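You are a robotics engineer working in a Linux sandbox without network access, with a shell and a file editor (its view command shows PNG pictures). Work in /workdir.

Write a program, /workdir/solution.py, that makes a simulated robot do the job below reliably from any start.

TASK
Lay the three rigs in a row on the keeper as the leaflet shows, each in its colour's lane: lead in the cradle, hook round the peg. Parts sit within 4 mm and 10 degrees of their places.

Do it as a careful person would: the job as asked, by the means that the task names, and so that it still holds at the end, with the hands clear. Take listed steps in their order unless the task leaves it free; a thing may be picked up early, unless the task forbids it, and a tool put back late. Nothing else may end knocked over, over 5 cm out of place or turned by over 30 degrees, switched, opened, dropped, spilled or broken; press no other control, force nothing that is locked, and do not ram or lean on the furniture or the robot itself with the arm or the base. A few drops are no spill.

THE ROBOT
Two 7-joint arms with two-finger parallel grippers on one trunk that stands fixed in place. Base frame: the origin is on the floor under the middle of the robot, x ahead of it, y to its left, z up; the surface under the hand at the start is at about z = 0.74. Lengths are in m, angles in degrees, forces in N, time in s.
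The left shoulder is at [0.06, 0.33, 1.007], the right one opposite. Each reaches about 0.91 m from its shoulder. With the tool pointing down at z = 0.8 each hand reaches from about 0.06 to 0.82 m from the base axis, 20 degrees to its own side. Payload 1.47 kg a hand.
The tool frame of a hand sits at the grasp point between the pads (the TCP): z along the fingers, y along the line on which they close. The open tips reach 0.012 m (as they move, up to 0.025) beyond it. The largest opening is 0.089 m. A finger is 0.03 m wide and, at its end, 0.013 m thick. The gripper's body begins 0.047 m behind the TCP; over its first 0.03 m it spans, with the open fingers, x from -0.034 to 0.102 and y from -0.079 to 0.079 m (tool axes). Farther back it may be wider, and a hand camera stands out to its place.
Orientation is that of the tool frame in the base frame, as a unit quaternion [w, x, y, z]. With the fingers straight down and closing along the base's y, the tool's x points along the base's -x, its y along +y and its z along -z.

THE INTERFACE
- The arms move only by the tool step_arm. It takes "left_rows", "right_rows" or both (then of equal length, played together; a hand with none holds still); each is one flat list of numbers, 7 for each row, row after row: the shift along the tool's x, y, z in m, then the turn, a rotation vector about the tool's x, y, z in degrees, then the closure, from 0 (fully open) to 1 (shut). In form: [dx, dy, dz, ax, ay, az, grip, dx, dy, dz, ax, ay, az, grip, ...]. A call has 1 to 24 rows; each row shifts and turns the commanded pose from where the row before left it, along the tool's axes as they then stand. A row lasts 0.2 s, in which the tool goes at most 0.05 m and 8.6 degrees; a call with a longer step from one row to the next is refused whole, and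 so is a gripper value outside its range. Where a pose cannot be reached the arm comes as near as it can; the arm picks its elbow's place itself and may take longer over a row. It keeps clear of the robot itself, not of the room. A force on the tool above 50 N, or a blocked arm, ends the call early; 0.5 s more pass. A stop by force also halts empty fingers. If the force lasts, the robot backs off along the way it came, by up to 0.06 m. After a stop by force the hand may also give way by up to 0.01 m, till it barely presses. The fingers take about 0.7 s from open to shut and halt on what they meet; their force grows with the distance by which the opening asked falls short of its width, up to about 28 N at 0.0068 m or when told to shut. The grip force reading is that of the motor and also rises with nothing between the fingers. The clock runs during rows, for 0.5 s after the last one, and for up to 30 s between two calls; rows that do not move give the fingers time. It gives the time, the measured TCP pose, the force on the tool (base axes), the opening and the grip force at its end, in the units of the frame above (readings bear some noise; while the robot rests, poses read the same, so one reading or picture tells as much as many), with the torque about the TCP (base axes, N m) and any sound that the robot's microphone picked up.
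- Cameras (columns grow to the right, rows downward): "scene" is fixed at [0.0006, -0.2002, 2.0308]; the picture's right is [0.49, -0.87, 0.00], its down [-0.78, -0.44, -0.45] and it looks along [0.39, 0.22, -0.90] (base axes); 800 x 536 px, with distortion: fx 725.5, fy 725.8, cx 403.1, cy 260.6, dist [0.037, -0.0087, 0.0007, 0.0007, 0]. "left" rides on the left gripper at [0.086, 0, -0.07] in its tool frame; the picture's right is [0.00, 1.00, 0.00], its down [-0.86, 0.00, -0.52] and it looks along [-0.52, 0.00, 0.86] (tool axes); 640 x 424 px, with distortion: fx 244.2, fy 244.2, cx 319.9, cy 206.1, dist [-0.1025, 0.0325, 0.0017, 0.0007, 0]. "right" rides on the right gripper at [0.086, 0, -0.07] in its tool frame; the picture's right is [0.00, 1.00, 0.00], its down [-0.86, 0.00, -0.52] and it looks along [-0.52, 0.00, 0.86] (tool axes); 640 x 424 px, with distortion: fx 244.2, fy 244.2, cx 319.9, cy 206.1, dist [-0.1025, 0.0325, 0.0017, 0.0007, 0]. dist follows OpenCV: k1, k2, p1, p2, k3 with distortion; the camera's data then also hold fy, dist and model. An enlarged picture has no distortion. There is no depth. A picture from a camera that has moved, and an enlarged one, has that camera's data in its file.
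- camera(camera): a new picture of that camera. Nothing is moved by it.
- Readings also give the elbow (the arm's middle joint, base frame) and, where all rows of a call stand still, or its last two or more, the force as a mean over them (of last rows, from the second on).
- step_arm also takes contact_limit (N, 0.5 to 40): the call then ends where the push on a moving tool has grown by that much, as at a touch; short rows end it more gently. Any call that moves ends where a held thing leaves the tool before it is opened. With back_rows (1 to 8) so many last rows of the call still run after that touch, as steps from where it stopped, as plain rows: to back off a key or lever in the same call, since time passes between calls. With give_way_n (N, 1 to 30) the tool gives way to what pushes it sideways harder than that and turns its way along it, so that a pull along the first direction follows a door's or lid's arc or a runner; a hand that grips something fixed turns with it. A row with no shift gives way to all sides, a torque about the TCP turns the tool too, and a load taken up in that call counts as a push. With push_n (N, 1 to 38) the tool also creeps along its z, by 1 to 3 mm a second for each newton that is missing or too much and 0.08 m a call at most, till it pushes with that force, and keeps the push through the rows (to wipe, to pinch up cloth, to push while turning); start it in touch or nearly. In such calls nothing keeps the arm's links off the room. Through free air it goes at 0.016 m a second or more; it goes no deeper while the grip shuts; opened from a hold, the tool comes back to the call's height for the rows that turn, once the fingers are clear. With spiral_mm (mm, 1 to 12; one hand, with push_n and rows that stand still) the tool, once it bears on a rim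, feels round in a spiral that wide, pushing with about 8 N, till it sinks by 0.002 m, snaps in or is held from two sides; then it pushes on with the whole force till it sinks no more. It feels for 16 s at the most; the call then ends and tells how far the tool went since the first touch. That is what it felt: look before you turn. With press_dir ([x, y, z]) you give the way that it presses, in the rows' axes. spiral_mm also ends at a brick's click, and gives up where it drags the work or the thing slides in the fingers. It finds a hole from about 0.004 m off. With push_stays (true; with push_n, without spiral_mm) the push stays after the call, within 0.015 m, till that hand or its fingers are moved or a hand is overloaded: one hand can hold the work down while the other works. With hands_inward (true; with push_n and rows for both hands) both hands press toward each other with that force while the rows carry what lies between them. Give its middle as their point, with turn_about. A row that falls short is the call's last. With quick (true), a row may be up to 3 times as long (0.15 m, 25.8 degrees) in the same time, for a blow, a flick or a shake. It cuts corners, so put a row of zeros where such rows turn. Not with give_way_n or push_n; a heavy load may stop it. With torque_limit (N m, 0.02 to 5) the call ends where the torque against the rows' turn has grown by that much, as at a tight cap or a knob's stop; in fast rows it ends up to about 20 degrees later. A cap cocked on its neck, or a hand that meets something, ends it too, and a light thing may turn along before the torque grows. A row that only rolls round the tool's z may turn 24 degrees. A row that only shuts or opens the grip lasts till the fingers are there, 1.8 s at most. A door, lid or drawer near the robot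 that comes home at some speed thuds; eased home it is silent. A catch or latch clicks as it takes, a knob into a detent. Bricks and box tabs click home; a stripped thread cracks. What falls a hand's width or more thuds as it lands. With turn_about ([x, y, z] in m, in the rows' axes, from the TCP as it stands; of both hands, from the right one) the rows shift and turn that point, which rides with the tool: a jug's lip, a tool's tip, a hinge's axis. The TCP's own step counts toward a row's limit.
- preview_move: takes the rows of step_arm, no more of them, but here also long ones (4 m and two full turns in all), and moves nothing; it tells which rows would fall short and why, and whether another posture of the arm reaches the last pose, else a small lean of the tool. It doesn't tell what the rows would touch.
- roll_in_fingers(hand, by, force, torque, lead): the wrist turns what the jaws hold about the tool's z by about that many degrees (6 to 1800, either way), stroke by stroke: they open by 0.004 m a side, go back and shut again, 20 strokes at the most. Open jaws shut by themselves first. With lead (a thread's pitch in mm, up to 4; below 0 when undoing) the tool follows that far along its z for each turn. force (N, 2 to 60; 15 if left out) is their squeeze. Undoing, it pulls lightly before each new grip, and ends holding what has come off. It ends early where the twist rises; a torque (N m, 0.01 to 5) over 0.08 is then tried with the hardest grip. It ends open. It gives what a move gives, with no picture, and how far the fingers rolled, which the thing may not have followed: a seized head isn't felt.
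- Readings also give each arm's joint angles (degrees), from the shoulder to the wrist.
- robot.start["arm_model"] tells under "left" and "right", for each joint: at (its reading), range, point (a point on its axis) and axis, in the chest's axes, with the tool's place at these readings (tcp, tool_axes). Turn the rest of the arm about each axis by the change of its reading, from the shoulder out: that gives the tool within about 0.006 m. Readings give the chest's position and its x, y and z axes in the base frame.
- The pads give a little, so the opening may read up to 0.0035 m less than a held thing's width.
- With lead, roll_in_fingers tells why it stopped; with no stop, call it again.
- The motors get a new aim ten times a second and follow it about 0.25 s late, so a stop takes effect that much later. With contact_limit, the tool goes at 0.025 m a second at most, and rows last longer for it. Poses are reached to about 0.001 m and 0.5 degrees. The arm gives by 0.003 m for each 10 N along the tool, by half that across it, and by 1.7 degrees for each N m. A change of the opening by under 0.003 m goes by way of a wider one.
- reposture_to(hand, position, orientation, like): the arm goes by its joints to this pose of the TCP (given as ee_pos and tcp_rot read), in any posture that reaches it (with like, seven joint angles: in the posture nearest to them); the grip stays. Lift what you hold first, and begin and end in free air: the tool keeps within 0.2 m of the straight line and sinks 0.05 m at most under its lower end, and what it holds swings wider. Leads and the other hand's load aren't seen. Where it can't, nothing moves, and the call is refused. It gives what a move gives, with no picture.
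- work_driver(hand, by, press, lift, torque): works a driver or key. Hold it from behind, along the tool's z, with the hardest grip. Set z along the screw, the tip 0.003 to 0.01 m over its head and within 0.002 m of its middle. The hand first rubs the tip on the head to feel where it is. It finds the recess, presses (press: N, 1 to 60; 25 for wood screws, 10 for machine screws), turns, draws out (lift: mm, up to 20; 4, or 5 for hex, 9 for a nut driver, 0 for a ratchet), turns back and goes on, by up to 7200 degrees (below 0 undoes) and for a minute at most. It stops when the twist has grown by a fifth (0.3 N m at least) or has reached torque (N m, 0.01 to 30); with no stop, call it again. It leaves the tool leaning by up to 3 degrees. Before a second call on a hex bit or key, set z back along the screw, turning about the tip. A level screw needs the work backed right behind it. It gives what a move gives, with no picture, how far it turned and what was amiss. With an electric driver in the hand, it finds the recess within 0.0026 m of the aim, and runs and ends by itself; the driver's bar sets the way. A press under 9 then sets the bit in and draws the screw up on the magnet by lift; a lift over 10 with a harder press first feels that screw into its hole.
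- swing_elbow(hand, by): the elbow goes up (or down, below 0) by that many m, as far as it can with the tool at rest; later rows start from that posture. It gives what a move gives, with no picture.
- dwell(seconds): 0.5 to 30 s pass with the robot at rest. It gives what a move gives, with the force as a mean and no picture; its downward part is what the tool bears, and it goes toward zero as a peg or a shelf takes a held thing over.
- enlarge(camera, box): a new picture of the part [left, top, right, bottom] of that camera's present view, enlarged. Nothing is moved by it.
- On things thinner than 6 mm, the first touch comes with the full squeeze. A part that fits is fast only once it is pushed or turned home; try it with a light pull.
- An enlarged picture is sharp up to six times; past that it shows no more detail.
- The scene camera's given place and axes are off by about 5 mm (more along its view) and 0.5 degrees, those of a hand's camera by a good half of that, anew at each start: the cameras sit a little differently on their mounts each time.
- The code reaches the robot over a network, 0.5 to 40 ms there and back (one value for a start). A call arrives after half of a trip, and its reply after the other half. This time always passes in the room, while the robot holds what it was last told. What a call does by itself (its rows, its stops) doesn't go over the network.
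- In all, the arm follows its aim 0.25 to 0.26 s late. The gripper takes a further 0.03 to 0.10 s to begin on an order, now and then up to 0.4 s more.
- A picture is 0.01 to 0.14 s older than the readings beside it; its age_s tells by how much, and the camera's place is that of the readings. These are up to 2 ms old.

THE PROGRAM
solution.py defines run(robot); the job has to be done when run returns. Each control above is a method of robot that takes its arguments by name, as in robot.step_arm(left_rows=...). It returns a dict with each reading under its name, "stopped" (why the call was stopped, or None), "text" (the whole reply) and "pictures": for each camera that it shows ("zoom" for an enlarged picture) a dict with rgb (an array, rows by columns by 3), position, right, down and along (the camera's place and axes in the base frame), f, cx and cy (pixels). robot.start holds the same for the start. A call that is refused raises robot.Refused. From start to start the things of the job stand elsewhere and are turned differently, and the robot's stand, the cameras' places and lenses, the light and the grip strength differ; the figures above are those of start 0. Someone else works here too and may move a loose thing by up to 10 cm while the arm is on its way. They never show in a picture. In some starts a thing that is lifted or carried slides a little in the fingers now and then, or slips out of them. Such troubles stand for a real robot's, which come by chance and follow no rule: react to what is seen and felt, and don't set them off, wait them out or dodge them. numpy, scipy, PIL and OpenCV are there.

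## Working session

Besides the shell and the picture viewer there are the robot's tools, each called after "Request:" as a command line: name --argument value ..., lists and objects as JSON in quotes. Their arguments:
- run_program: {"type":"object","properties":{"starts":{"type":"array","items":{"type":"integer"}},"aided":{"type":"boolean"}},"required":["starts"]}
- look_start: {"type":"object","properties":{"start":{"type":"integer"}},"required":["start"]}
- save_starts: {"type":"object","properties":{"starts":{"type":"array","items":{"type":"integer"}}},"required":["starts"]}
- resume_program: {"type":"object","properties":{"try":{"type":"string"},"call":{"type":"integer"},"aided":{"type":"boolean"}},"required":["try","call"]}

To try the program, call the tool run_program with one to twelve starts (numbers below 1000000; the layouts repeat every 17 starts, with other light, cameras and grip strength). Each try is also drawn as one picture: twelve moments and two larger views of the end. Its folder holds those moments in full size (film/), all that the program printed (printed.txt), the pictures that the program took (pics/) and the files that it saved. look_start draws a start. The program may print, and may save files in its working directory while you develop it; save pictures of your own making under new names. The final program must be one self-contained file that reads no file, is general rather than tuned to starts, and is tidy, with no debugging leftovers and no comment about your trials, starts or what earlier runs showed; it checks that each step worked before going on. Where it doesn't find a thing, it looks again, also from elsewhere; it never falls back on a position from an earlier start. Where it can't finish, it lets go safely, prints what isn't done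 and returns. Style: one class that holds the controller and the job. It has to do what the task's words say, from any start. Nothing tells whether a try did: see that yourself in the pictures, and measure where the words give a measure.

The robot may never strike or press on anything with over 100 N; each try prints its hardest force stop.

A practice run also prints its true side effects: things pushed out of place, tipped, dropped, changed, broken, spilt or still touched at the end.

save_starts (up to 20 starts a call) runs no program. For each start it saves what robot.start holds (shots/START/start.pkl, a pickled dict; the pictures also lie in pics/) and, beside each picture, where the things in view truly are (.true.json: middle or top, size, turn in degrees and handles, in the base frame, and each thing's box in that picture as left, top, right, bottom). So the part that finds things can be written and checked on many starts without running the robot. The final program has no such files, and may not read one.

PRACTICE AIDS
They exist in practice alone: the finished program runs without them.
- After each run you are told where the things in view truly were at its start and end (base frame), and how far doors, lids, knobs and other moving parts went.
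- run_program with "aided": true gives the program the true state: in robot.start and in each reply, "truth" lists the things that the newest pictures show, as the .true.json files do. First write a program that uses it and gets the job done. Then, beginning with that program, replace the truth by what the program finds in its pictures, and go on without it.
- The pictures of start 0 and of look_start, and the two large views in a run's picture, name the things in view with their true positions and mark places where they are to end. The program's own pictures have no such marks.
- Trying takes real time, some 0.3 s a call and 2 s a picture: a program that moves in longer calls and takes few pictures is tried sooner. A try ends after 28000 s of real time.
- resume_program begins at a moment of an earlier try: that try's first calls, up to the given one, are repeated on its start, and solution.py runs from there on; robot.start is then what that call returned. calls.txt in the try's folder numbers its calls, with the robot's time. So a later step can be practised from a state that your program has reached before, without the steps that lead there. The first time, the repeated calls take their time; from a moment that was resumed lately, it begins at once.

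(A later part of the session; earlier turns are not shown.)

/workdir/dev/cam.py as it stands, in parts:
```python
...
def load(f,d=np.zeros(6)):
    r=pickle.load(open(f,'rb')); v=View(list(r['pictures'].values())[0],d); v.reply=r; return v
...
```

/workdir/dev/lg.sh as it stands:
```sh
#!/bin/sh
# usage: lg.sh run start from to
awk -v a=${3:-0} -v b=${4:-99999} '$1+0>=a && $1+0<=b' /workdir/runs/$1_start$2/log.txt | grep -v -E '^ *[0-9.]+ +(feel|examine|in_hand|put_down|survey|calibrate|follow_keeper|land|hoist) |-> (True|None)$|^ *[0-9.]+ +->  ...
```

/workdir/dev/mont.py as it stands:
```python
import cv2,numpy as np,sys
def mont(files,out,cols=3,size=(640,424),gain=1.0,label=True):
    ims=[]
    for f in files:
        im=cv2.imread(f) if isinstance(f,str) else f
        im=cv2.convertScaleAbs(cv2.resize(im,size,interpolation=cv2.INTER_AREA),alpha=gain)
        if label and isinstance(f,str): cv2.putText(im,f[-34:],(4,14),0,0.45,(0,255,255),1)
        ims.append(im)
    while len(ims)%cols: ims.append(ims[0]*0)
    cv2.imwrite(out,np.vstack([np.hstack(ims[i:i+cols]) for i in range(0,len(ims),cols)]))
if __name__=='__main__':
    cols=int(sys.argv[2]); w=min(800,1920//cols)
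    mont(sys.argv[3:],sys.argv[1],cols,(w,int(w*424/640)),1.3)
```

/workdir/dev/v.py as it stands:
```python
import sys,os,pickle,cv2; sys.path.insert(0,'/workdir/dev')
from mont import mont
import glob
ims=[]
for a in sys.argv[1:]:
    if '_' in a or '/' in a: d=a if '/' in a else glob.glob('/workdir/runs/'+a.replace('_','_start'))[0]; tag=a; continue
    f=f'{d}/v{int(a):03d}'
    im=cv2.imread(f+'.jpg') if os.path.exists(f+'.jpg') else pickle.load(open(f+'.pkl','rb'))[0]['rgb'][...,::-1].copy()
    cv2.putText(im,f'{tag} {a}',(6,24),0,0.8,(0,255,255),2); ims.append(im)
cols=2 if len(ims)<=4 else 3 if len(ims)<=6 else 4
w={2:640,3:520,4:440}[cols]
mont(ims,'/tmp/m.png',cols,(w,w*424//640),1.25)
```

View /workdir/start0/pics/000_scene.png

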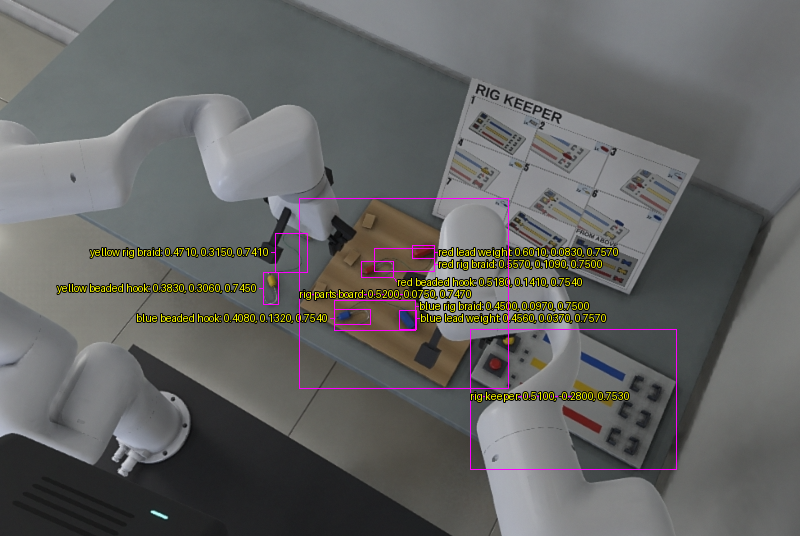

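```bash
cd /workdir; sed -n 355,513p dev/p2_hookfirst.py; ls; ls dev; ls runs
```

```text
        self.closure[hand] = 0.0

    def nudge(self, hand, kind, held, side):
        """Move a part that is held by its top away from what is beside it; returns its new pose."""
        start = self.pose(hand)
        self.follow(hand, [start + 0.003 * UP])
        aside = place(np.r_[start[:4], 0, 0], [0, -0.022 * side, 0.003])
        self.glide(hand, np.r_[aside, start[3:]], speed=0.025, ease=1, contact_limit=5)
        self.lower(hand, self.pose(hand) - 0.008 * UP)
        pose = compose(self.pose(hand), held)
        self.release(hand, kind)
        return pose

    def roll_over(self, hand, pose):
        """Turn a hook's other side up by rolling its bead under the finger tips; returns its pose."""
        way = unit(axes(pose)[:, 1] * [1, 1, 0])
        yaw = min(pose[3] + 90, pose[3] - 90, key=lambda yaw: abs(wrap(yaw - self.heading(hand, pose))))
        start = np.r_[place(pose, [-0.002, 0, 0]) - 0.007 * way + [0, 0, RADIUS["hook"]], yaw, 0, 0]
        self.closure[hand] = 1.0
        self.turn_to(hand, yaw)
        self.glide(hand, start + 0.014 * UP, speed=0.1)
        if self.lower(hand, start - 0.004 * UP) < 0.008:
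            self.glide(hand, self.pose(hand) + np.r_[0.031 * way, 0, 0, 0], speed=0.015, ease=1, push_n=3)
        self.rise(hand, 0.045, speed=0.08)
        self.closure[hand] = 0.0
        return np.r_[pose[:3] + 0.02 * way, pose[3], 0, 180 - pose[5]]

    def put_down(self, hand, kind, held, spot):
        """Lay the held part at a level pose; a hook is tilted toward its resting roll."""
        turn = np.clip(wrap(spot[5] - held[5]), -30, 30) if kind == "hook" else 0
        along = np.cos(np.radians(held[3]))
        target = np.r_[spot[:3], spot[3] - held[3], along * np.clip(-held[4], -15, 15), along * turn]
        target = compose(self.leaned(hand, target)[0], np.r_[-held[:3], 0, 0, 0])
        fingers = place(target, [[x, y, 0] for x in (-0.015, 0.015) for y in (-0.026, 0.026)])
        part = place(compose(target, held), np.vstack([BODY[kind]] + [WIRE] * (kind == "hook")))
        lowest = min(fingers[:, 2].min(), part[:, 2].min())
        target[2] += spot[2] - RADIUS[kind] - lowest
        self.glide(hand, target + 0.018 * UP, speed=0.1)
        if self.holds(hand, kind):
            self.lower(hand, target - 0.012 * UP)
            self.rise(hand, 0.001)
        laid = self.holds(hand, kind)
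        pose = compose(self.pose(hand), held)
        self.release(hand, kind)
        return pose if laid else None

    def carry(self, hand, colour, kind, held, landing, bow, spot):
        """Lift a rig by the held part, land and topple the hanging one, then lay the held one at spot.

        The braid is paid out by way of the point bow. Moves with the rig hanging are eased over
        one period of its swing, so that it does not swing.
        """
        eye, yaw = place(held, EYE[kind]), spot[3] - held[3]
        start = place(self.pose(hand), eye)
        below = self.at[colour].get(OTHER[kind], start)[:3].copy()
        out = below[:2] - self.shoulder(hand)[:2]
        below[:2] -= unit(out) * max(np.linalg.norm(out) - 0.64, 0)
        high = KEEPER_TOP + HANG[kind] + 0.05
        touch = landing + [0, 0, HANG[kind]]
        way = unit((spot[:3] - landing) * [1, 1, 0])
        lift = [(start + [0, 0, 0.04], 0.05, 2), (below + [0, 0, 0.185], 0.12, 2)]
        route = [(np.r_[below[:2], high], 0.05, 5),
                 (np.r_[landing[0], below[1], high], 0.2, 5),
                 (np.r_[landing[:2], high], 0.2, 5),
                 (touch, 0.06, 2),
                 (touch + 0.12 * way - [0, 0, 0.026], 0.06, 2),
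                 (bow, 0.1, 2),
                 (spot[:3] + [0, 0, 0.04], 0.1, 2)]

        def hand_pose(point, yaw):
            return compose(self.leaned(hand, np.r_[point, yaw, 0, 0])[0], np.r_[-eye, 0, 0, 0])

        def go(legs, yaw):
            return all(self.holds(hand, kind) and self.glide(hand, hand_pose(point, yaw), speed, ease, eye)
                       for point, speed, ease in legs)

        self.at[colour], self.seated[colour] = {}, set()
        ahead = [hand_pose(point, yaw) for point in (route[2][0] + [0, 0.15, 0], route[2][0], spot[:3])]
        if not (go(lift, self.pose(hand)[3])
                and self.travel(hand, hand_pose(lift[-1][0], yaw), self.swivel_for(hand, ahead))
                and go(route, yaw)):
            self.abandon(hand, kind)
            return False
        pose = self.put_down(hand, kind, held, spot)
        if pose is None:
            return False
        heading = np.degrees(np.arctan2(way[1], way[0])) + 180 * (kind == "lead")
        self.at[colour] = {kind: pose, OTHER[kind]: np.r_[landing + 0.035 * way + [0, 0, 0.007], heading, 0, 0]}
        return True

    def abandon(self, hand, kind):
        """Set down whatever the hand still holds, right below it."""
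        if self.holds(hand, kind):
            pose = self.pose(hand)
            self.glide(hand, np.r_[pose[:2], min(pose[2], PART_LEVEL + 0.04), pose[3:]], speed=0.08)
            self.lower(hand, np.r_[pose[:2], PART_LEVEL - 0.015, pose[3:]], speed=0.02)
        self.release(hand, kind)

    # ------------------------------------------------------------ the job

    def seat_of(self, colour, kind):
        return compose(self.keeper, SEAT[kind] + [LANES[colour], 0, 0, 0, 0, 0])

    def stage_of(self, colour, kind, flipped):
        """Where a rig waits beside its stripe: the landing, the braid's bow and the held part."""
        x = LANES[colour] + 0.024
        if kind == "lead":
            landing, bow, spot = [x, 0.07, 0], [x + 0.075, -0.03, 0.10], [x, -0.05, RADIUS[kind], 90, 0, 0]
        else:
            landing, bow, spot = [x, -0.075, 0], [x + 0.075, 0.02, 0.10], [x, 0.035, RADIUS[kind], 118, 0, 0]
            spot[5] = 180 - RESTING_ROLL if flipped else RESTING_ROLL
        return place(self.keeper, landing), place(self.keeper, bow), compose(self.keeper, np.array(spot))

    def hand_for(self, pose):
        """The right hand if it reaches, else the one that has to lean less."""
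        leans = {hand: self.leaned(hand, np.r_[pose[:3], 0, 0, 0])[1] for hand in ("right", "left")}
        return "right" if leans["right"] <= 4 else min(leans, key=leans.get)

    def free_layout(self, hand, colour):
        """The clearest place that both hands reach for laying a rig out straight."""
        clutter = clutter_map(self.views[:2], self.keeper)
        best, least = None, np.inf
        for x in np.arange(-0.08, 0.081, 0.02):
            for y in np.arange(0.23, 0.55, 0.02):
                for way in COMPASS[::4]:
                    ends = np.array([[x, y], [x, y] - 0.19 * way])
                    spot, landing = place(self.keeper, np.c_[ends, [-0.003, -0.003]])
                    far = max(np.linalg.norm((point - self.shoulder(each))[:2]) for point in (spot, landing)
                              for each in {hand, "right"})
                    if abs(ends[1, 0]) > 0.10 or ends[1, 1] < 0.21:
                        continue
                    cost = clutter(ends) + 20 * max(far - 0.64, 0)
                    if cost < least:
                        best, least = (landing, spot), cost
        landing, spot = best
        return landing, (landing + spot) / 2 + [0, 0, 0.15], spot + [0, 0, RADIUS["hook"]]

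    def fetch(self, colour, kind, attempt):
        """Bring a rig by one part to its lane, or with the left hand to within the right one's reach."""
        hand = self.hand_for(self.at[colour][kind])
        self.use(hand)
        pose = self.examine(hand, colour, kind)
        if pose is None:
            return False
        held, side = self.pick(hand, kind, pose, False, 0.004, 0, attempt)
        if held is None:
            return False
        if side:
            self.at[colour][kind] = self.nudge(hand, kind, held, side)
            return False
        flipped = abs(wrap(held[5] - RESTING_ROLL)) > 105
        if hand == "right":
            landing, bow, spot = self.stage_of(colour, kind, flipped)
        else:
            landing, bow, spot = self.free_layout(hand, colour)
            spot = np.r_[spot, self.heading(hand, np.r_[spot, 0, 0, 0]) + 90 + held[3], 0,
                         180 - RESTING_ROLL if flipped else RESTING_ROLL]
        return self.carry(hand, colour, kind, held, landing, bow, spot)

__pycache__
data
dev
pics
runs
shots
solution.py
start0
base.py
cal_old.py
cam.py
ed.py
lg.sh
mk.sh
mont.py
p1_v3.py
p1_vision.py
p2_hookfirst.py
p2_job.py
p2_old.py
p3_debug.py
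p4_red.py
p5_exp.py
show.py
t1.py
t2.py
t3.py
t4.py
t5.py
t6.py
v.py
002_start1
003_start1
004_start4
005_start0
005_start1
005_start2
005_start3
005_start4
005_start5
005_start6
005_start7
005_start8
006_start10
006_start11
006_start12
006_start13
006_start14
006_start15
006_start16
006_start9
007_start2
008_start5
009_start5
010_start5
011_start0
011_start16
011_start4
011_start5
011_start6
011_start7
012_start14
012_start16
012_start4
012_start5
012_start6
012_start7
012_start8
012_start9
013_start16
013_start5
013_start7
013_start9
014_start7
014_start9
```

```bash
cd /workdir; ls pics data runs/002_start1 runs/002_start1/pics runs/003_start1/pics | head -120; ls /tmp/*.png | head -30
```

```text
data:
s0
s1
s10
s11
s12
s13
s14
s15
s16
s2
s3
s4
s5
s6
s7
s8
s9

pics:
a.png
b.png
k.png
leaf.png
m1.png
m2.png
o.png

runs/002_start1:
pics

runs/002_start1/pics:
000_left.json
000_left.png
000_right.json
000_right.png
000_scene.json
000_scene.png

runs/003_start1/pics:
000_left.json
000_left.png
000_right.json
000_right.png
000_scene.json
000_scene.png
002_right.json
002_right.png
003_zoom.json
003_zoom.png
004_zoom.json
004_zoom.png
006_right.json
006_right.png
008_right.json
008_right.png
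009_zoom.json
009_zoom.png
012_right.json
012_right.png
013_zoom.json
013_zoom.png
015_right.json
015_right.png
016_zoom.json
016_zoom.png
018_right.json
018_right.png
019_zoom.json
019_zoom.png
/tmp/m.png
/tmp/m2.png
```

View /workdir/pics/leaf.png

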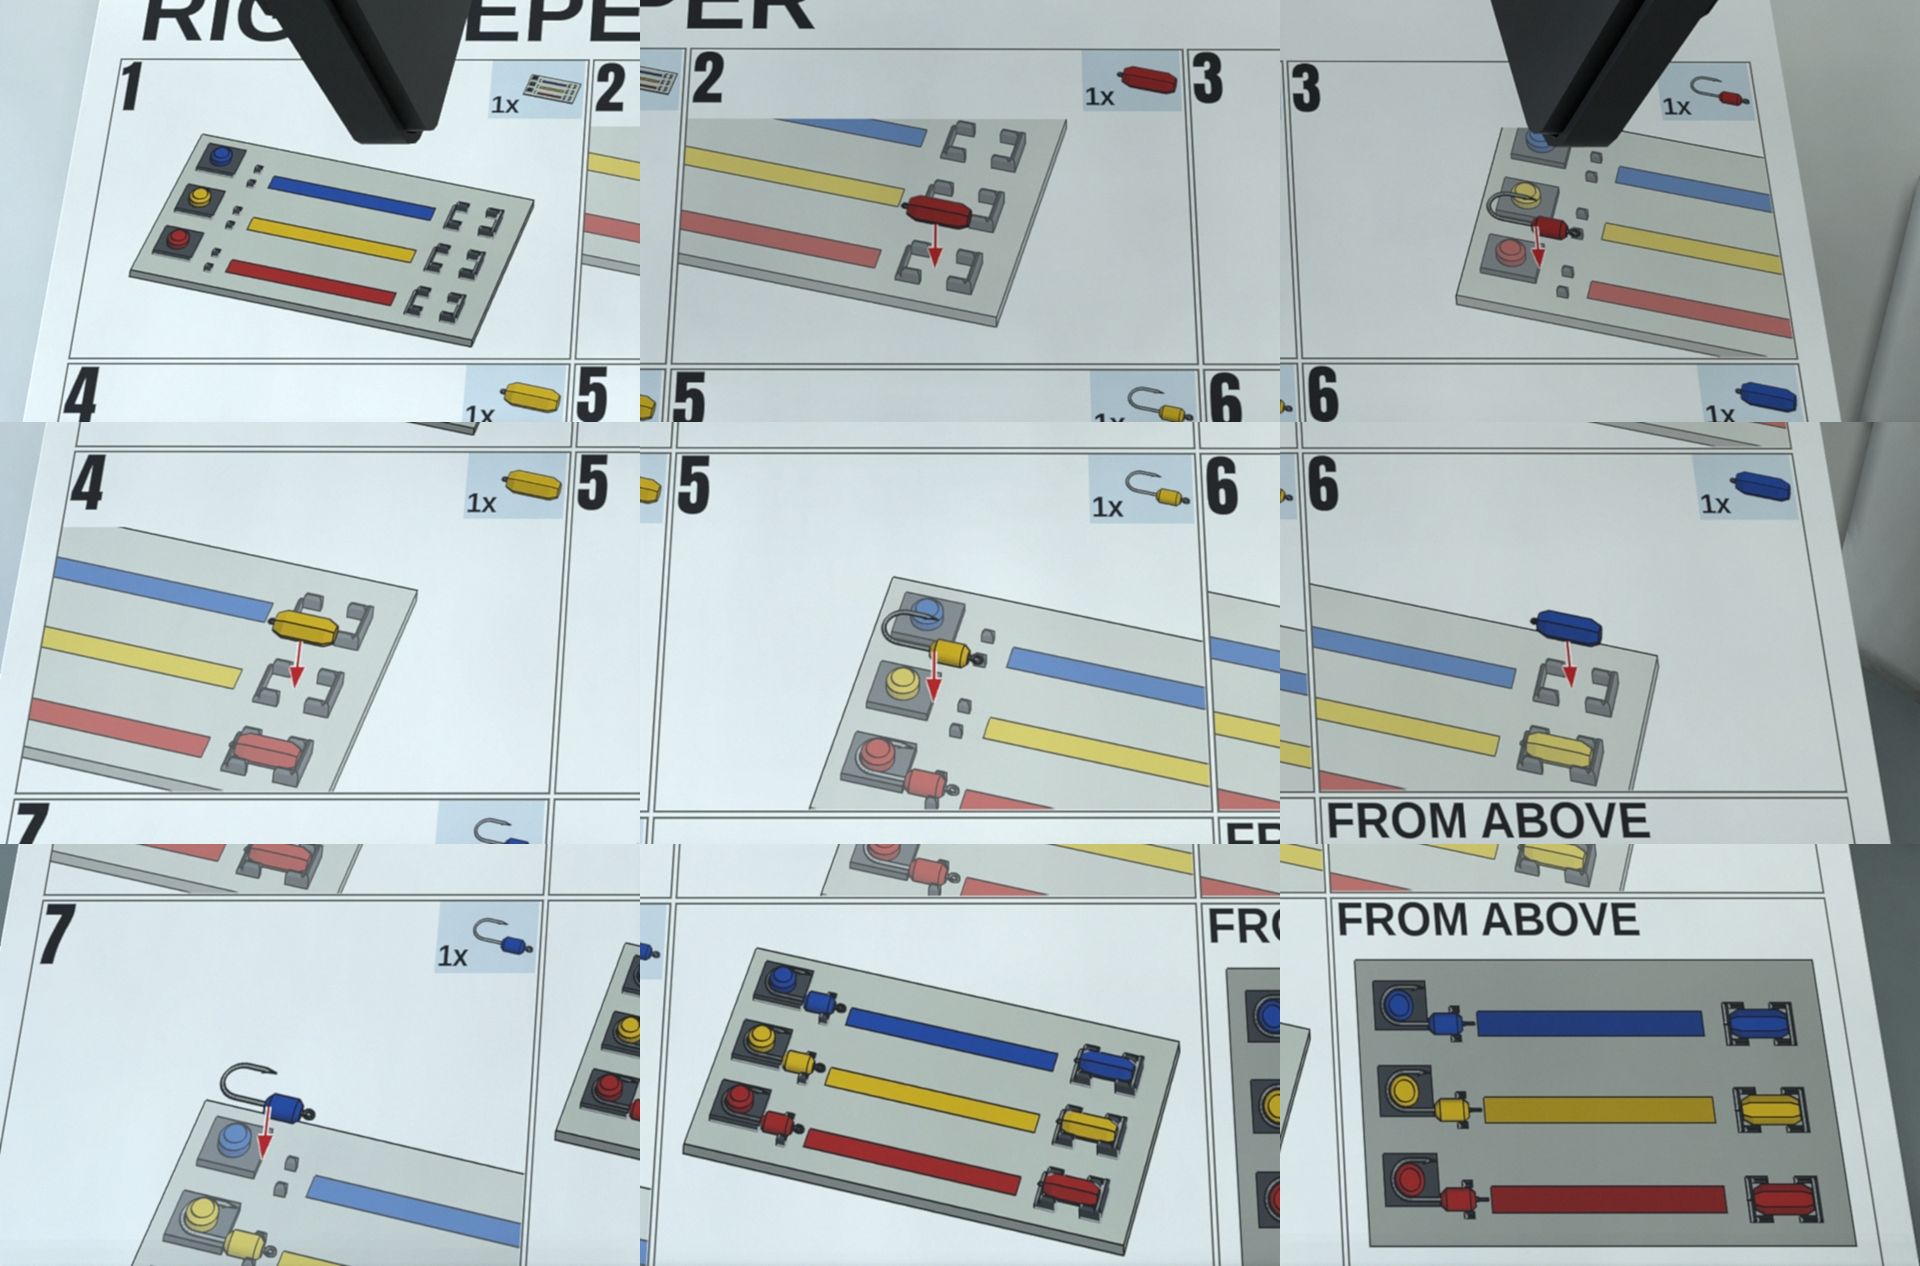

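```bash
cd /workdir; python3 -c "
from PIL import Image
import glob
for f in glob.glob('pics/*.png'): print(f, Image.open(f).size)
"; cat runs/003_start1/calls.txt | head -30; python3 -c "
import json
print(json.dumps(json.load(open('/workdir/shots/0/pics/000_scene.true.json')),indent=0)[:3000])" | tr '\n' ' '
```

```text
pics/m2.png (1800, 1206)
pics/leaf.png (1920, 1266)
pics/a.png (900, 900)
pics/m1.png (1800, 1206)
pics/k.png (1920, 1272)
pics/o.png (1798, 1300)
pics/b.png (1920, 1272)
1 1.4 s step_arm
2 1.4 s camera
3 1.5 s enlarge
4 1.6 s enlarge
5 3.5 s step_arm
6 3.5 s camera
7 4.5 s step_arm
8 4.5 s camera
9 4.6 s enlarge
10 6.0 s step_arm
11 6.0 s camera
12 6.1 s enlarge
13 7.3 s step_arm
14 7.3 s camera
15 7.3 s enlarge
16 8.6 s step_arm
17 8.7 s camera
18 8.7 s enlarge
{ "time_s": 0.0, "things": [ { "name": "red beaded hook", "centre": [ 0.518, 0.141, 0.754 ], "size": [ 0.067, 0.033, 0.014 ], "yaw": 152.0, "tilt": 13, "foot_top_z": [ 0.743, 0.764 ], "box": [ 361, 261, 393, 277 ] }, { "name": "red lead weight", "centre": [ 0.601, 0.083, 0.757 ], "size": [ 0.045, 0.018, 0.016 ], "yaw": 146.0, "tilt": 0, "foot_top_z": [ 0.749, 0.765 ], "box": [ 412, 245, 434, 258 ] }, { "name": "yellow beaded hook", "centre": [ 0.383, 0.306, 0.745 ], "size": [ 0.067, 0.033, 0.014 ], "yaw": 51.0, "tilt": 13, "foot_top_z": [ 0.734, 0.755 ], "box": [ 263, 272, 278, 304 ] }, { "name": "yellow lead weight", "centre": [ 0.532, 0.302, 0.748 ], "size": [ 0.045, 0.018, 0.016 ], "yaw": 0.0, "tilt": 0, "foot_top_z": [ 0.74, 0.756 ] }, { "name": "blue beaded hook", "centre": [ 0.408, 0.132, 0.754 ], "size": [ 0.067, 0.033, 0.014 ], "yaw": 141.0, "tilt": 13, "foot_top_z": [ 0.743, 0.764 ], "box": [ 334, 309, 370, 324 ] }, { "name": "blue lead weight", "centre": [ 0.456, 0.037, 0.757 ], "size":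 [ 0.045, 0.018, 0.016 ], "yaw": 64.0, "tilt": 0, "foot_top_z": [ 0.749, 0.765 ], "box": [ 399, 310, 416, 329 ] }, { "name": "blue rig braid", "centre": [ 0.45, 0.097, 0.75 ], "corners": [ [ 0.388, 0.16, 0.756 ], [ 0.446, 0.016, 0.757 ], [ 0.472, 0.039, 0.75 ], [ 0.432, 0.144, 0.75 ] ], "top_z": 0.757, "box": [ 334, 300, 415, 330 ] }, { "name": "yellow rig braid", "centre": [ 0.471, 0.315, 0.741 ], "corners": [ [ 0.411, 0.326, 0.747 ], [ 0.449, 0.285, 0.741 ], [ 0.509, 0.302, 0.748 ], [ 0.501, 0.348, 0.741 ] ], "top_z": 0.748, "box": [ 275, 233, 307, 272 ] }, { "name": "red rig braid", "centre": [ 0.557, 0.109, 0.75 ], "corners": [ [ 0.492, 0.165, 0.756 ], [ 0.58, 0.061, 0.75 ], [ 0.62, 0.07, 0.757 ], [ 0.492, 0.165, 0.756 ] ], "top_z": 0.757, "box": [ 374, 248, 434, 271 ] }, { "name": "rig parts board", "centre": [ 0.52, 0.075, 0.747 ], "size": [ 0.32, 0.28, 0.015 ], "yaw": -90.0, "tilt": 0, "foot_top_z": [ 0.74, 0.755 ], "box": [ 299, 198, 508, 388 ] }, { "name": "rig keeper", "centre": [ 0.51, -0.28, 0.753 ], "size": [ 0.33, 0.18, 0.027 ], "yaw": -90.0, "tilt": 0, "foot_top_z": [ 0.74, 0.767 ], "box": [ 470, 329, 676, 469 ] } ] } 
```

```bash
cd /workdir; ls shots | tr '\n' ' '; python3 - <<'E'
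import json,glob,os
for s in sorted(int(x) for x in os.listdir('shots')):
    T={}
    for f in glob.glob(f'shots/{s}/pics/*.true.json'):
        for t in json.load(open(f))['things']: T[t['name']]=t
    o=f'{s:3d} '
    for c in ('red','yellow','blue'):
        l=T.get(c+' lead weight'); h=T.get(c+' beaded hook')
        o+=f"| L{l['centre'][:2] if l else None} t{l['tilt'] if l else ''} z{l['centre'][2] if l else ''} H{h['centre'][:2] if h else None} t{h['tilt'] if h else ''} "
    print(o.replace('0.','.'), T['rig keeper']['centre'][:2])
E
```

```text
0 1 10 11 12 13 14 15 16 2 3 4 5 6 7 8 9   0 | L[.601, .083] t0 z.757 H[.518, .141] t13 | L[.532, .302] t0 z.748 H[.383, .306] t13 | L[.456, .037] t0 z.757 H[.408, .132] t13  [0.51, -0.28]
  1 | L[.713, .177] t0 z.748 H[.484, .247] t14 | L[.558, .215] t3 z.749 H[.352, .096] t105 | L[.362, -.012] t0 z.748 H[.5, -.087] t14  [0.51, -0.33]
  2 | L[.558, .07] t0 z.748 H[.513, -.115] t18 | L[.357, -.115] t0 z.757 H[.35, .03] t14 | L[.525, -.027] t60 z.748 H[.562, .144] t13  [0.36, -0.38]
  3 | L[.668, .096] t60 z.748 H[.622, .249] t54 | L[.467, .038] t0 z.757 H[.328, .077] t13 | L[.407, .037] t3 z.758 H[.392, .073] t13  [0.46, -0.28]
  4 | L[.555, -.035] t0 z.748 H[.52, .117] t9 | L[.349, .251] t0 z.748 H[.214, .14] t5 | L[.354, .071] t4 z.758 H[.303, .165] t14  [0.36, -0.28]
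  5 | L[.451, .034] t0 z.757 H[.378, .147] t13 | L[.526, .132] t0 z.748 H[.349, .243] t13 | L[.354, .017] t8 z.758 H[.287, .153] t13  [0.36, -0.33]
  6 | L[.559, .136] t0 z.748 H[.6, .012] t14 | L[.285, .093] t1 z.758 H[.269, .207] t0 | L[.306, .041] t0 z.757 H[.385, .104] t11  [0.36, -0.28]
  7 | L[.596, .085] t0 z.757 H[.541, .171] t13 | L[.439, .095] t0 z.757 H[.342, .203] t13 | L[.46, .04] t0 z.757 H[.464, .178] t13  [0.51, -0.28]
  8 | L[.547, .087] t0 z.757 H[.467, .138] t13 | L[.479, .2] t0 z.757 H[.632, .215] t13 | L[.449, .069] t0 z.757 H[.385, .203] t13  [0.46, -0.28]
  9 | L[.601, .033] t0 z.757 H[.527, .146] t13 | L[.395, .012] t0 z.748 H[.413, .154] t13 | L[.607, .132] t0 z.757 H[.57, .263] t13  [0.51, -0.33]
 10 | L[.616, -.017] t0 z.757 H[.416, .01] t13 | L[.39, .063] t0 z.748 H[.347, .192] t14 | L[.486, .271] t0 z.748 H[.656, .255] t9  [0.51, -0.28]
 11 | L[.479, -.115] t0 z.757 H[.567, .1] t49 | L[.287, -.073] t0 z.757 H[.25, .07] t34 | L[.352, .016] t0 z.757 H[.289, .038] t13  [0.36, -0.33]
 12 | L[.418, -.006] t0 z.757 H[.562, -.046] t38 | L[.422, .039] t0 z.757 H[.377, .189] t13 | L[.355, .038] t0 z.757 H[.36, .166] t13  [0.41, -0.28]
 13 | L[.6, .086] t3 z.758 H[.61, .208] t0 | L[.415, -.034] t0 z.757 H[.495, .135] t1 | L[.499, .068] t6 z.757 H[.461, .17] t13  [0.51, -0.28]
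 14 | L[.706, -.073] t0 z.757 H[.77, -.038] t13 | L[.462, -.081] t0 z.757 H[.546, .086] t13 | L[.399, .141] t0 z.748 H[.502, .235] t13  [0.56, -0.33]
 15 | L[.651, .019] t0 z.757 H[.676, .145] t9 | L[.345, .064] t2 z.749 H[.31, .218] t13 | L[.342, .144] t120 z.748 H[.427, .276] t38  [0.46, -0.28]
 16 | L[.448, .037] t0 z.757 H[.381, .148] t11 | L[.503, .062] t20 z.753 H[.398, .21] t15 | L[.31, -.012] t0 z.757 H[.261, .09] t13  [0.36, -0.33]
```

```bash
cd /workdir; ls runs/012_start7 | head -8; ls runs/012_start7/film; W=140 dev/lg.sh 012 9 0 200 | grep -v "^[0-9]* keeper" | head -70
```

```text
calls.txt
film
film.png
log.txt
pics
printed.txt
solution.py
v001.pkl
00_0s.png
01_22s.png
02_50s.png
03_71s.png
04_94s.png
05_118s.png
06_148s.png
07_184s.png
08_229s.png
09_268s.png
10_333s.png
11_401s.png
33 -> {'hook': '[.5225 .1620 .7538 319.3 6.3 -20.5]', 'lead': '[.5969 .0348 .7565 345.1 1.1 -1.3]'}
33 fetch red hook 0
40 fit [9, 10] red hook [.5230 .1618 .7545 320.2 -0.3 13.1] m0.10 w1.00 TRUE [.5234 .1607 .754 ] -40 t13
40 pick hook
46 -> [.0004 .0000 .0037 180.0 -0.4 13.1] 0
46 carry right red hook [.0004 .0000 .0037 180.0 -0.4 13.1] . . [.4711 -.2945 .7585 117.9 0.0 14.0]
67 fol None [.4622 -.3844 1.0504 -62.0 -0.2 -0.0] off [ 0.8 2.1 -0. ] F [-0.5, 0.1, -0.8] w .0136 J3 -24.0 el -0.36
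69 fol None [.4604 -.3882 .9998 -62.0 0.0 0.0] off [-1. -1.7 -0.1] F [-1.0, -0.1, -0.4] w .0136 J3 -24.5 el -0.36
72 fol None [.4625 -.2676 .9738 -62.5 0.4 0.0] off [ 0.9 -1.2 -0.1] F [0.4, -0.1, -0.7] w .0136 J3 -14.3 el -.3483
80 fol touch [.4709 -.2958 .7664 -62.0 -0.3 -1.0] off [-0. -1.6 23.7] F [-0.2, -0.1, 1.4] w .0136 J3 -15.8 el -.3098
84 seat red lead 0
95 travel right None [.4716 -.3947 .8841 89.9 -0.2 0.0] off [ 0.6 -0.2 0.1] F [0.4, -0.2, 0.4] w .0888 J3 -27.7 el -.3516
98 fol None [.4707 -.3959 .8863 89.8 0.2 -0.1] off [-0.1 -1.2 2.3] F [0.0, 0.5, -0.3] w .0888 J3 -26.8 el -.3485
104 travel right None [.4709 -.3951 .8840 90.0 0.0 0.3] off [-0.1 -0.6 0. ] F [0.5, -0.6, -0.7] w .0888 J3 -28.7 el -.3488
106 fol None [.4704 -.3914 .8187 90.0 0.2 -0.2] off [-0.6 3.1 0.2] F [0.5, -0.5, -0.3] w .0888 J3 -28.6 el -.3338
107 -> False
108 fol None [.4697 -.3943 .8849 90.0 0.2 -0.4] off [-0.7 -2.8 0.9] F [-0.4, 0.6, 0.2] w .0888 J3 -27.7 el -.3506
119 -> {'hook': '[.4710 -.2961 .7708 118.0 -0.1 14.1]', 'lead': '[.4680 -.3321 .7596 86.5 -4.5 1.3]'}
119 seat red lead 1
125 fit [19, 20] red lead [.4689 -.3329 .7584 88.1 0.5 2.2] m0.18 w1.00 TRUE [ 0.47 -0.33 0.76] 88 t120
125 pick lead
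131 -> [.0076 .0000 .0031 0.0 0.4 2.4] 0
135 fol None [.4435 -.4579 .7885 89.7 0.2 -0.1] off [-3.4 -0.3 0. ] F [-0.1, -0.8, -1.2] w .0182 J3 -5.0 el -.3505
136 fol None [.4493 -.4590 .7770 89.7 0.2 -0.1] off [ 2.4 -1.4 -0.5] F [-0.2, -0.1, -1.4] w .0182 J3 -4.8 el -.3541
137 fit [21] red lead [.4481 -.4502 .7807 88.4 -2.8 7.1] m0.27 w1.00 TRUE [ .449 -.448 .782] 90 t120
138 fol None [.4478 -.4574 .7779 91.1 -0.2 0.1] off [-0.4 1.3 0.4] F [0.0, -0.7, -0.5] w .0182 J3 -4.7 el -.354
141 fol touch [.4475 -.4582 .7643 91.1 -0.2 -0.0] off [-0.7 0.4 1.8] F [-0.6, -0.3, -0.3] w .0182 J3 -4.6 el -.3551
144 fol None [.4474 -.4592 .8093 91.7 -0.2 -0.0] off [-0.1 -0.8 0.1] F [-0.3, 0.0, 0.0] w .0253 J3 -4.8 el -.3466
144 check red lead
152 fit [22, 23] red lead [.4466 -.4485 .7596 269.1 -1.5 -0.8] m0.10 w1.00 TRUE [ .448 -.447 0.76 ] 89 t120
152 seat red hook 0
156 fol None [.4431 -.3404 .8857 117.9 0.2 0.1] off [-1.4 -2.1 1.7] F [0.1, 0.5, 0.1] w .0886 J3 -8.4 el -.338
159 fit [24, 25] red hook [.4584 -.2735 .7595 80.6 3.7 14.9] m0.16 w0.81 TRUE [ .4605 -.2738 .757 ] 82 t14
159 pick hook
167 -> [-.0001 .0000 .0019 0.0 1.9 7.9] 0
173 fit [26] red hook [.4458 -.2256 .7750 89.0 5.2 2.0] m0.50 w0.99 TRUE [ .4468 -.2252 .775 ] 90 t2
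177 fol touch [.4485 -.2256 .7614 90.9 5.2 -5.8] off [ 0.2 -0.5 1. ] F [-0.2, -0.4, 0.0] w .0137 J3 -18.0 el -.3011
180 check red hook
187 fit [27, 28] red hook [.4471 -.2259 .7582 89.1 -0.9 -10.7] m0.18 w0.86 TRUE [ .4486 -.226 .759 ] 89 t0
187 -> False
187 -> False
187 seat red hook 1
192 fit [29, 30] red hook [.4471 -.2263 .7572 88.7 1.5 -23.2] m0.17 w0.86 TRUE [ .4486 -.226 .759 ] 89 t0
192 pick hook
197 fol touch [.4476 -.2312 .7600 88.8 0.7 7.1] off [0.9 1. 4.6] F [0.5, -0.3, 0.3] w .0221 J3 -0.6 el -.303
199 -> -.021847375343971572
 File "solution.py", line 1163, in run
 try: TEST(_job) if "TEST" in globals() else _job.run()
 ~~~~^^^^^^
 File "solution.py", line 1169, in TEST
 j.lay("red")
 ~~~~~^^^^^^^
 File "solution.py", line 1056, in lay
 worked = self.fetch(colour, handle if handle in at else OTHER[handle], failures)
 File "solution.py", line 1116, in w
 try: r = fn(self, *a, **k)
 ~~^^^^^^^^^^^^^^^
 File "solution.py", line 965, in fetch
 pose = self.examine(hand, colour, kind)
 File "solution.py", line 1116, in w
 try: r = fn(self, *a, **k)
 ~~^^^^^^^^^^^^^^^
 File "solution.py", line 759, in examine
 views.append(self.look(hand, place(pose, BEND / 3 * (kind == "hook")), .055))
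 ~~~~~~~~~^^^^^^^^^^^^^^^^^^^^^^^^^^^^^^^^^^^^^^^^^^^^^^^^^^^^^^^
 File "solution.py", line 1124, in _look2
 if self.state['clock'] > CAP: raise TimeoutError
 ^^^^^^^^^^^^^^^^^^
TimeoutError
```

```bash
cd /workdir; for s in 4 5 6 7 8 9 14 16; do grep -h "red lead \[" runs/012_start$s/log.txt | grep fit | head -1 | sed -E 's/ +/ /g' | cut -c1-130;  grep -h "red hook \[" runs/012_start$s/log.txt | grep fit | tail -n 30 | awk '$1>90' | head -1 | sed -E 's/ +/ /g' | cut -c1-130; grep -h "carry right red" runs/012_start$s/log.txt | head -1 | sed -E 's/.*\. \. //'; done; python3 dev/v.py 012_9 20 25 012_7 18 19 012_6 12 13 012_4 12 13
```

```text
 140.7 fit [21, 22] red lead [0.3350 -0.2740 0.7573 279.4 -3.1 -5.6] m0.34 w1.00 TRUE [ 0.334 -0.272 0.76 ] 101 t120
[0.3233 -0.2451 0.7587 117.4 0.0 14.0]
 129.6 fit [19, 20] red lead [0.3199 -0.3234 0.7603 269.8 0.4 -1.8] m0.15 w1.00 TRUE [ 0.32 -0.32 0.76] 90 t120
 163.8 fit [24, 25] red hook [0.3295 -0.2825 0.7580 114.4 -2.1 20.2] m0.15 w0.89 TRUE [ 0.3295 -0.2807 0.757 ] 113 t14
[0.3220 -0.2960 0.7590 117.9 0.0 14.0]
 213.3 fit [47, 48] red lead [0.3168 -0.2436 0.7823 268.4 -19.7 12.0] m1.57 w1.00 TRUE [ 0.319 -0.258 0.76 ] 88 t120
 135.0 fit [23, 24] red hook [0.3113 -0.2402 0.7904 101.0 35.2 142.2] minf w0.26 TRUE [ 0.3212 -0.2349 0.765 ] 122 t22
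[0.3219 -0.2450 0.7587 117.7 0.0 14.0]
 123.0 fit [19, 20] red lead [0.4823 -0.2780 0.7579 102.6 1.2 2.0] m0.15 w1.00 TRUE [ 0.481 -0.275 0.76 ] 103 t120
 156.5 fit [24, 25] red hook [0.4649 -0.2937 0.7574 42.7 -1.2 13.6] m0.18 w1.00 TRUE [ 0.466 -0.2935 0.757 ] 42 t14
[0.4717 -0.2441 0.7587 117.7 -0.0 14.0]
 122.5 fit [19, 20] red lead [0.4208 -0.2747 0.7598 87.7 -1.0 1.9] m0.18 w1.00 TRUE [ 0.42 -0.271 0.76 ] 88 t0
[0.4230 -0.2456 0.7587 117.5 0.0 14.0]
 125.6 fit [19, 20] red lead [0.4689 -0.3329 0.7584 88.1 0.5 2.2] m0.18 w1.00 TRUE [ 0.47 -0.33 0.76] 88 t120
 159.8 fit [24, 25] red hook [0.4584 -0.2735 0.7595 80.6 3.7 14.9] m0.16 w0.81 TRUE [ 0.4605 -0.2738 0.757 ] 82 t14
[0.4711 -0.2945 0.7585 117.9 0.0 14.0]
 98.1 fit [11, 12] red lead [0.5406 -0.3922 0.7717 301.5 23.3 -30.0] m1.53 w1.00 TRUE [ 0.54 -0.389 0.775] -9 t90
 172.2 fit [24, 25] red hook [0.5123 -0.2671 0.7584 37.2 0.2 12.5] m0.19 w0.91 TRUE [ 0.5139 -0.2672 0.757 ] 37 t14
[0.5216 -0.2952 0.7588 118.3 0.0 14.0]
 138.0 fit [15, 16] red lead [0.3232 -0.3379 0.7583 272.4 0.4 -3.9] m0.14 w1.00 TRUE [ 0.324 -0.336 0.76 ] 92 t0
 217.2 fit [30, 31] red hook [0.2589 -0.2628 0.7471 119.1 -2.8 161.2] m0.31 w1.00 TRUE [ 0.2587 -0.2633 0.745 ] 119 t166
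[0.3218 -0.2943 0.7587 118.5 0.0 14.0]
```

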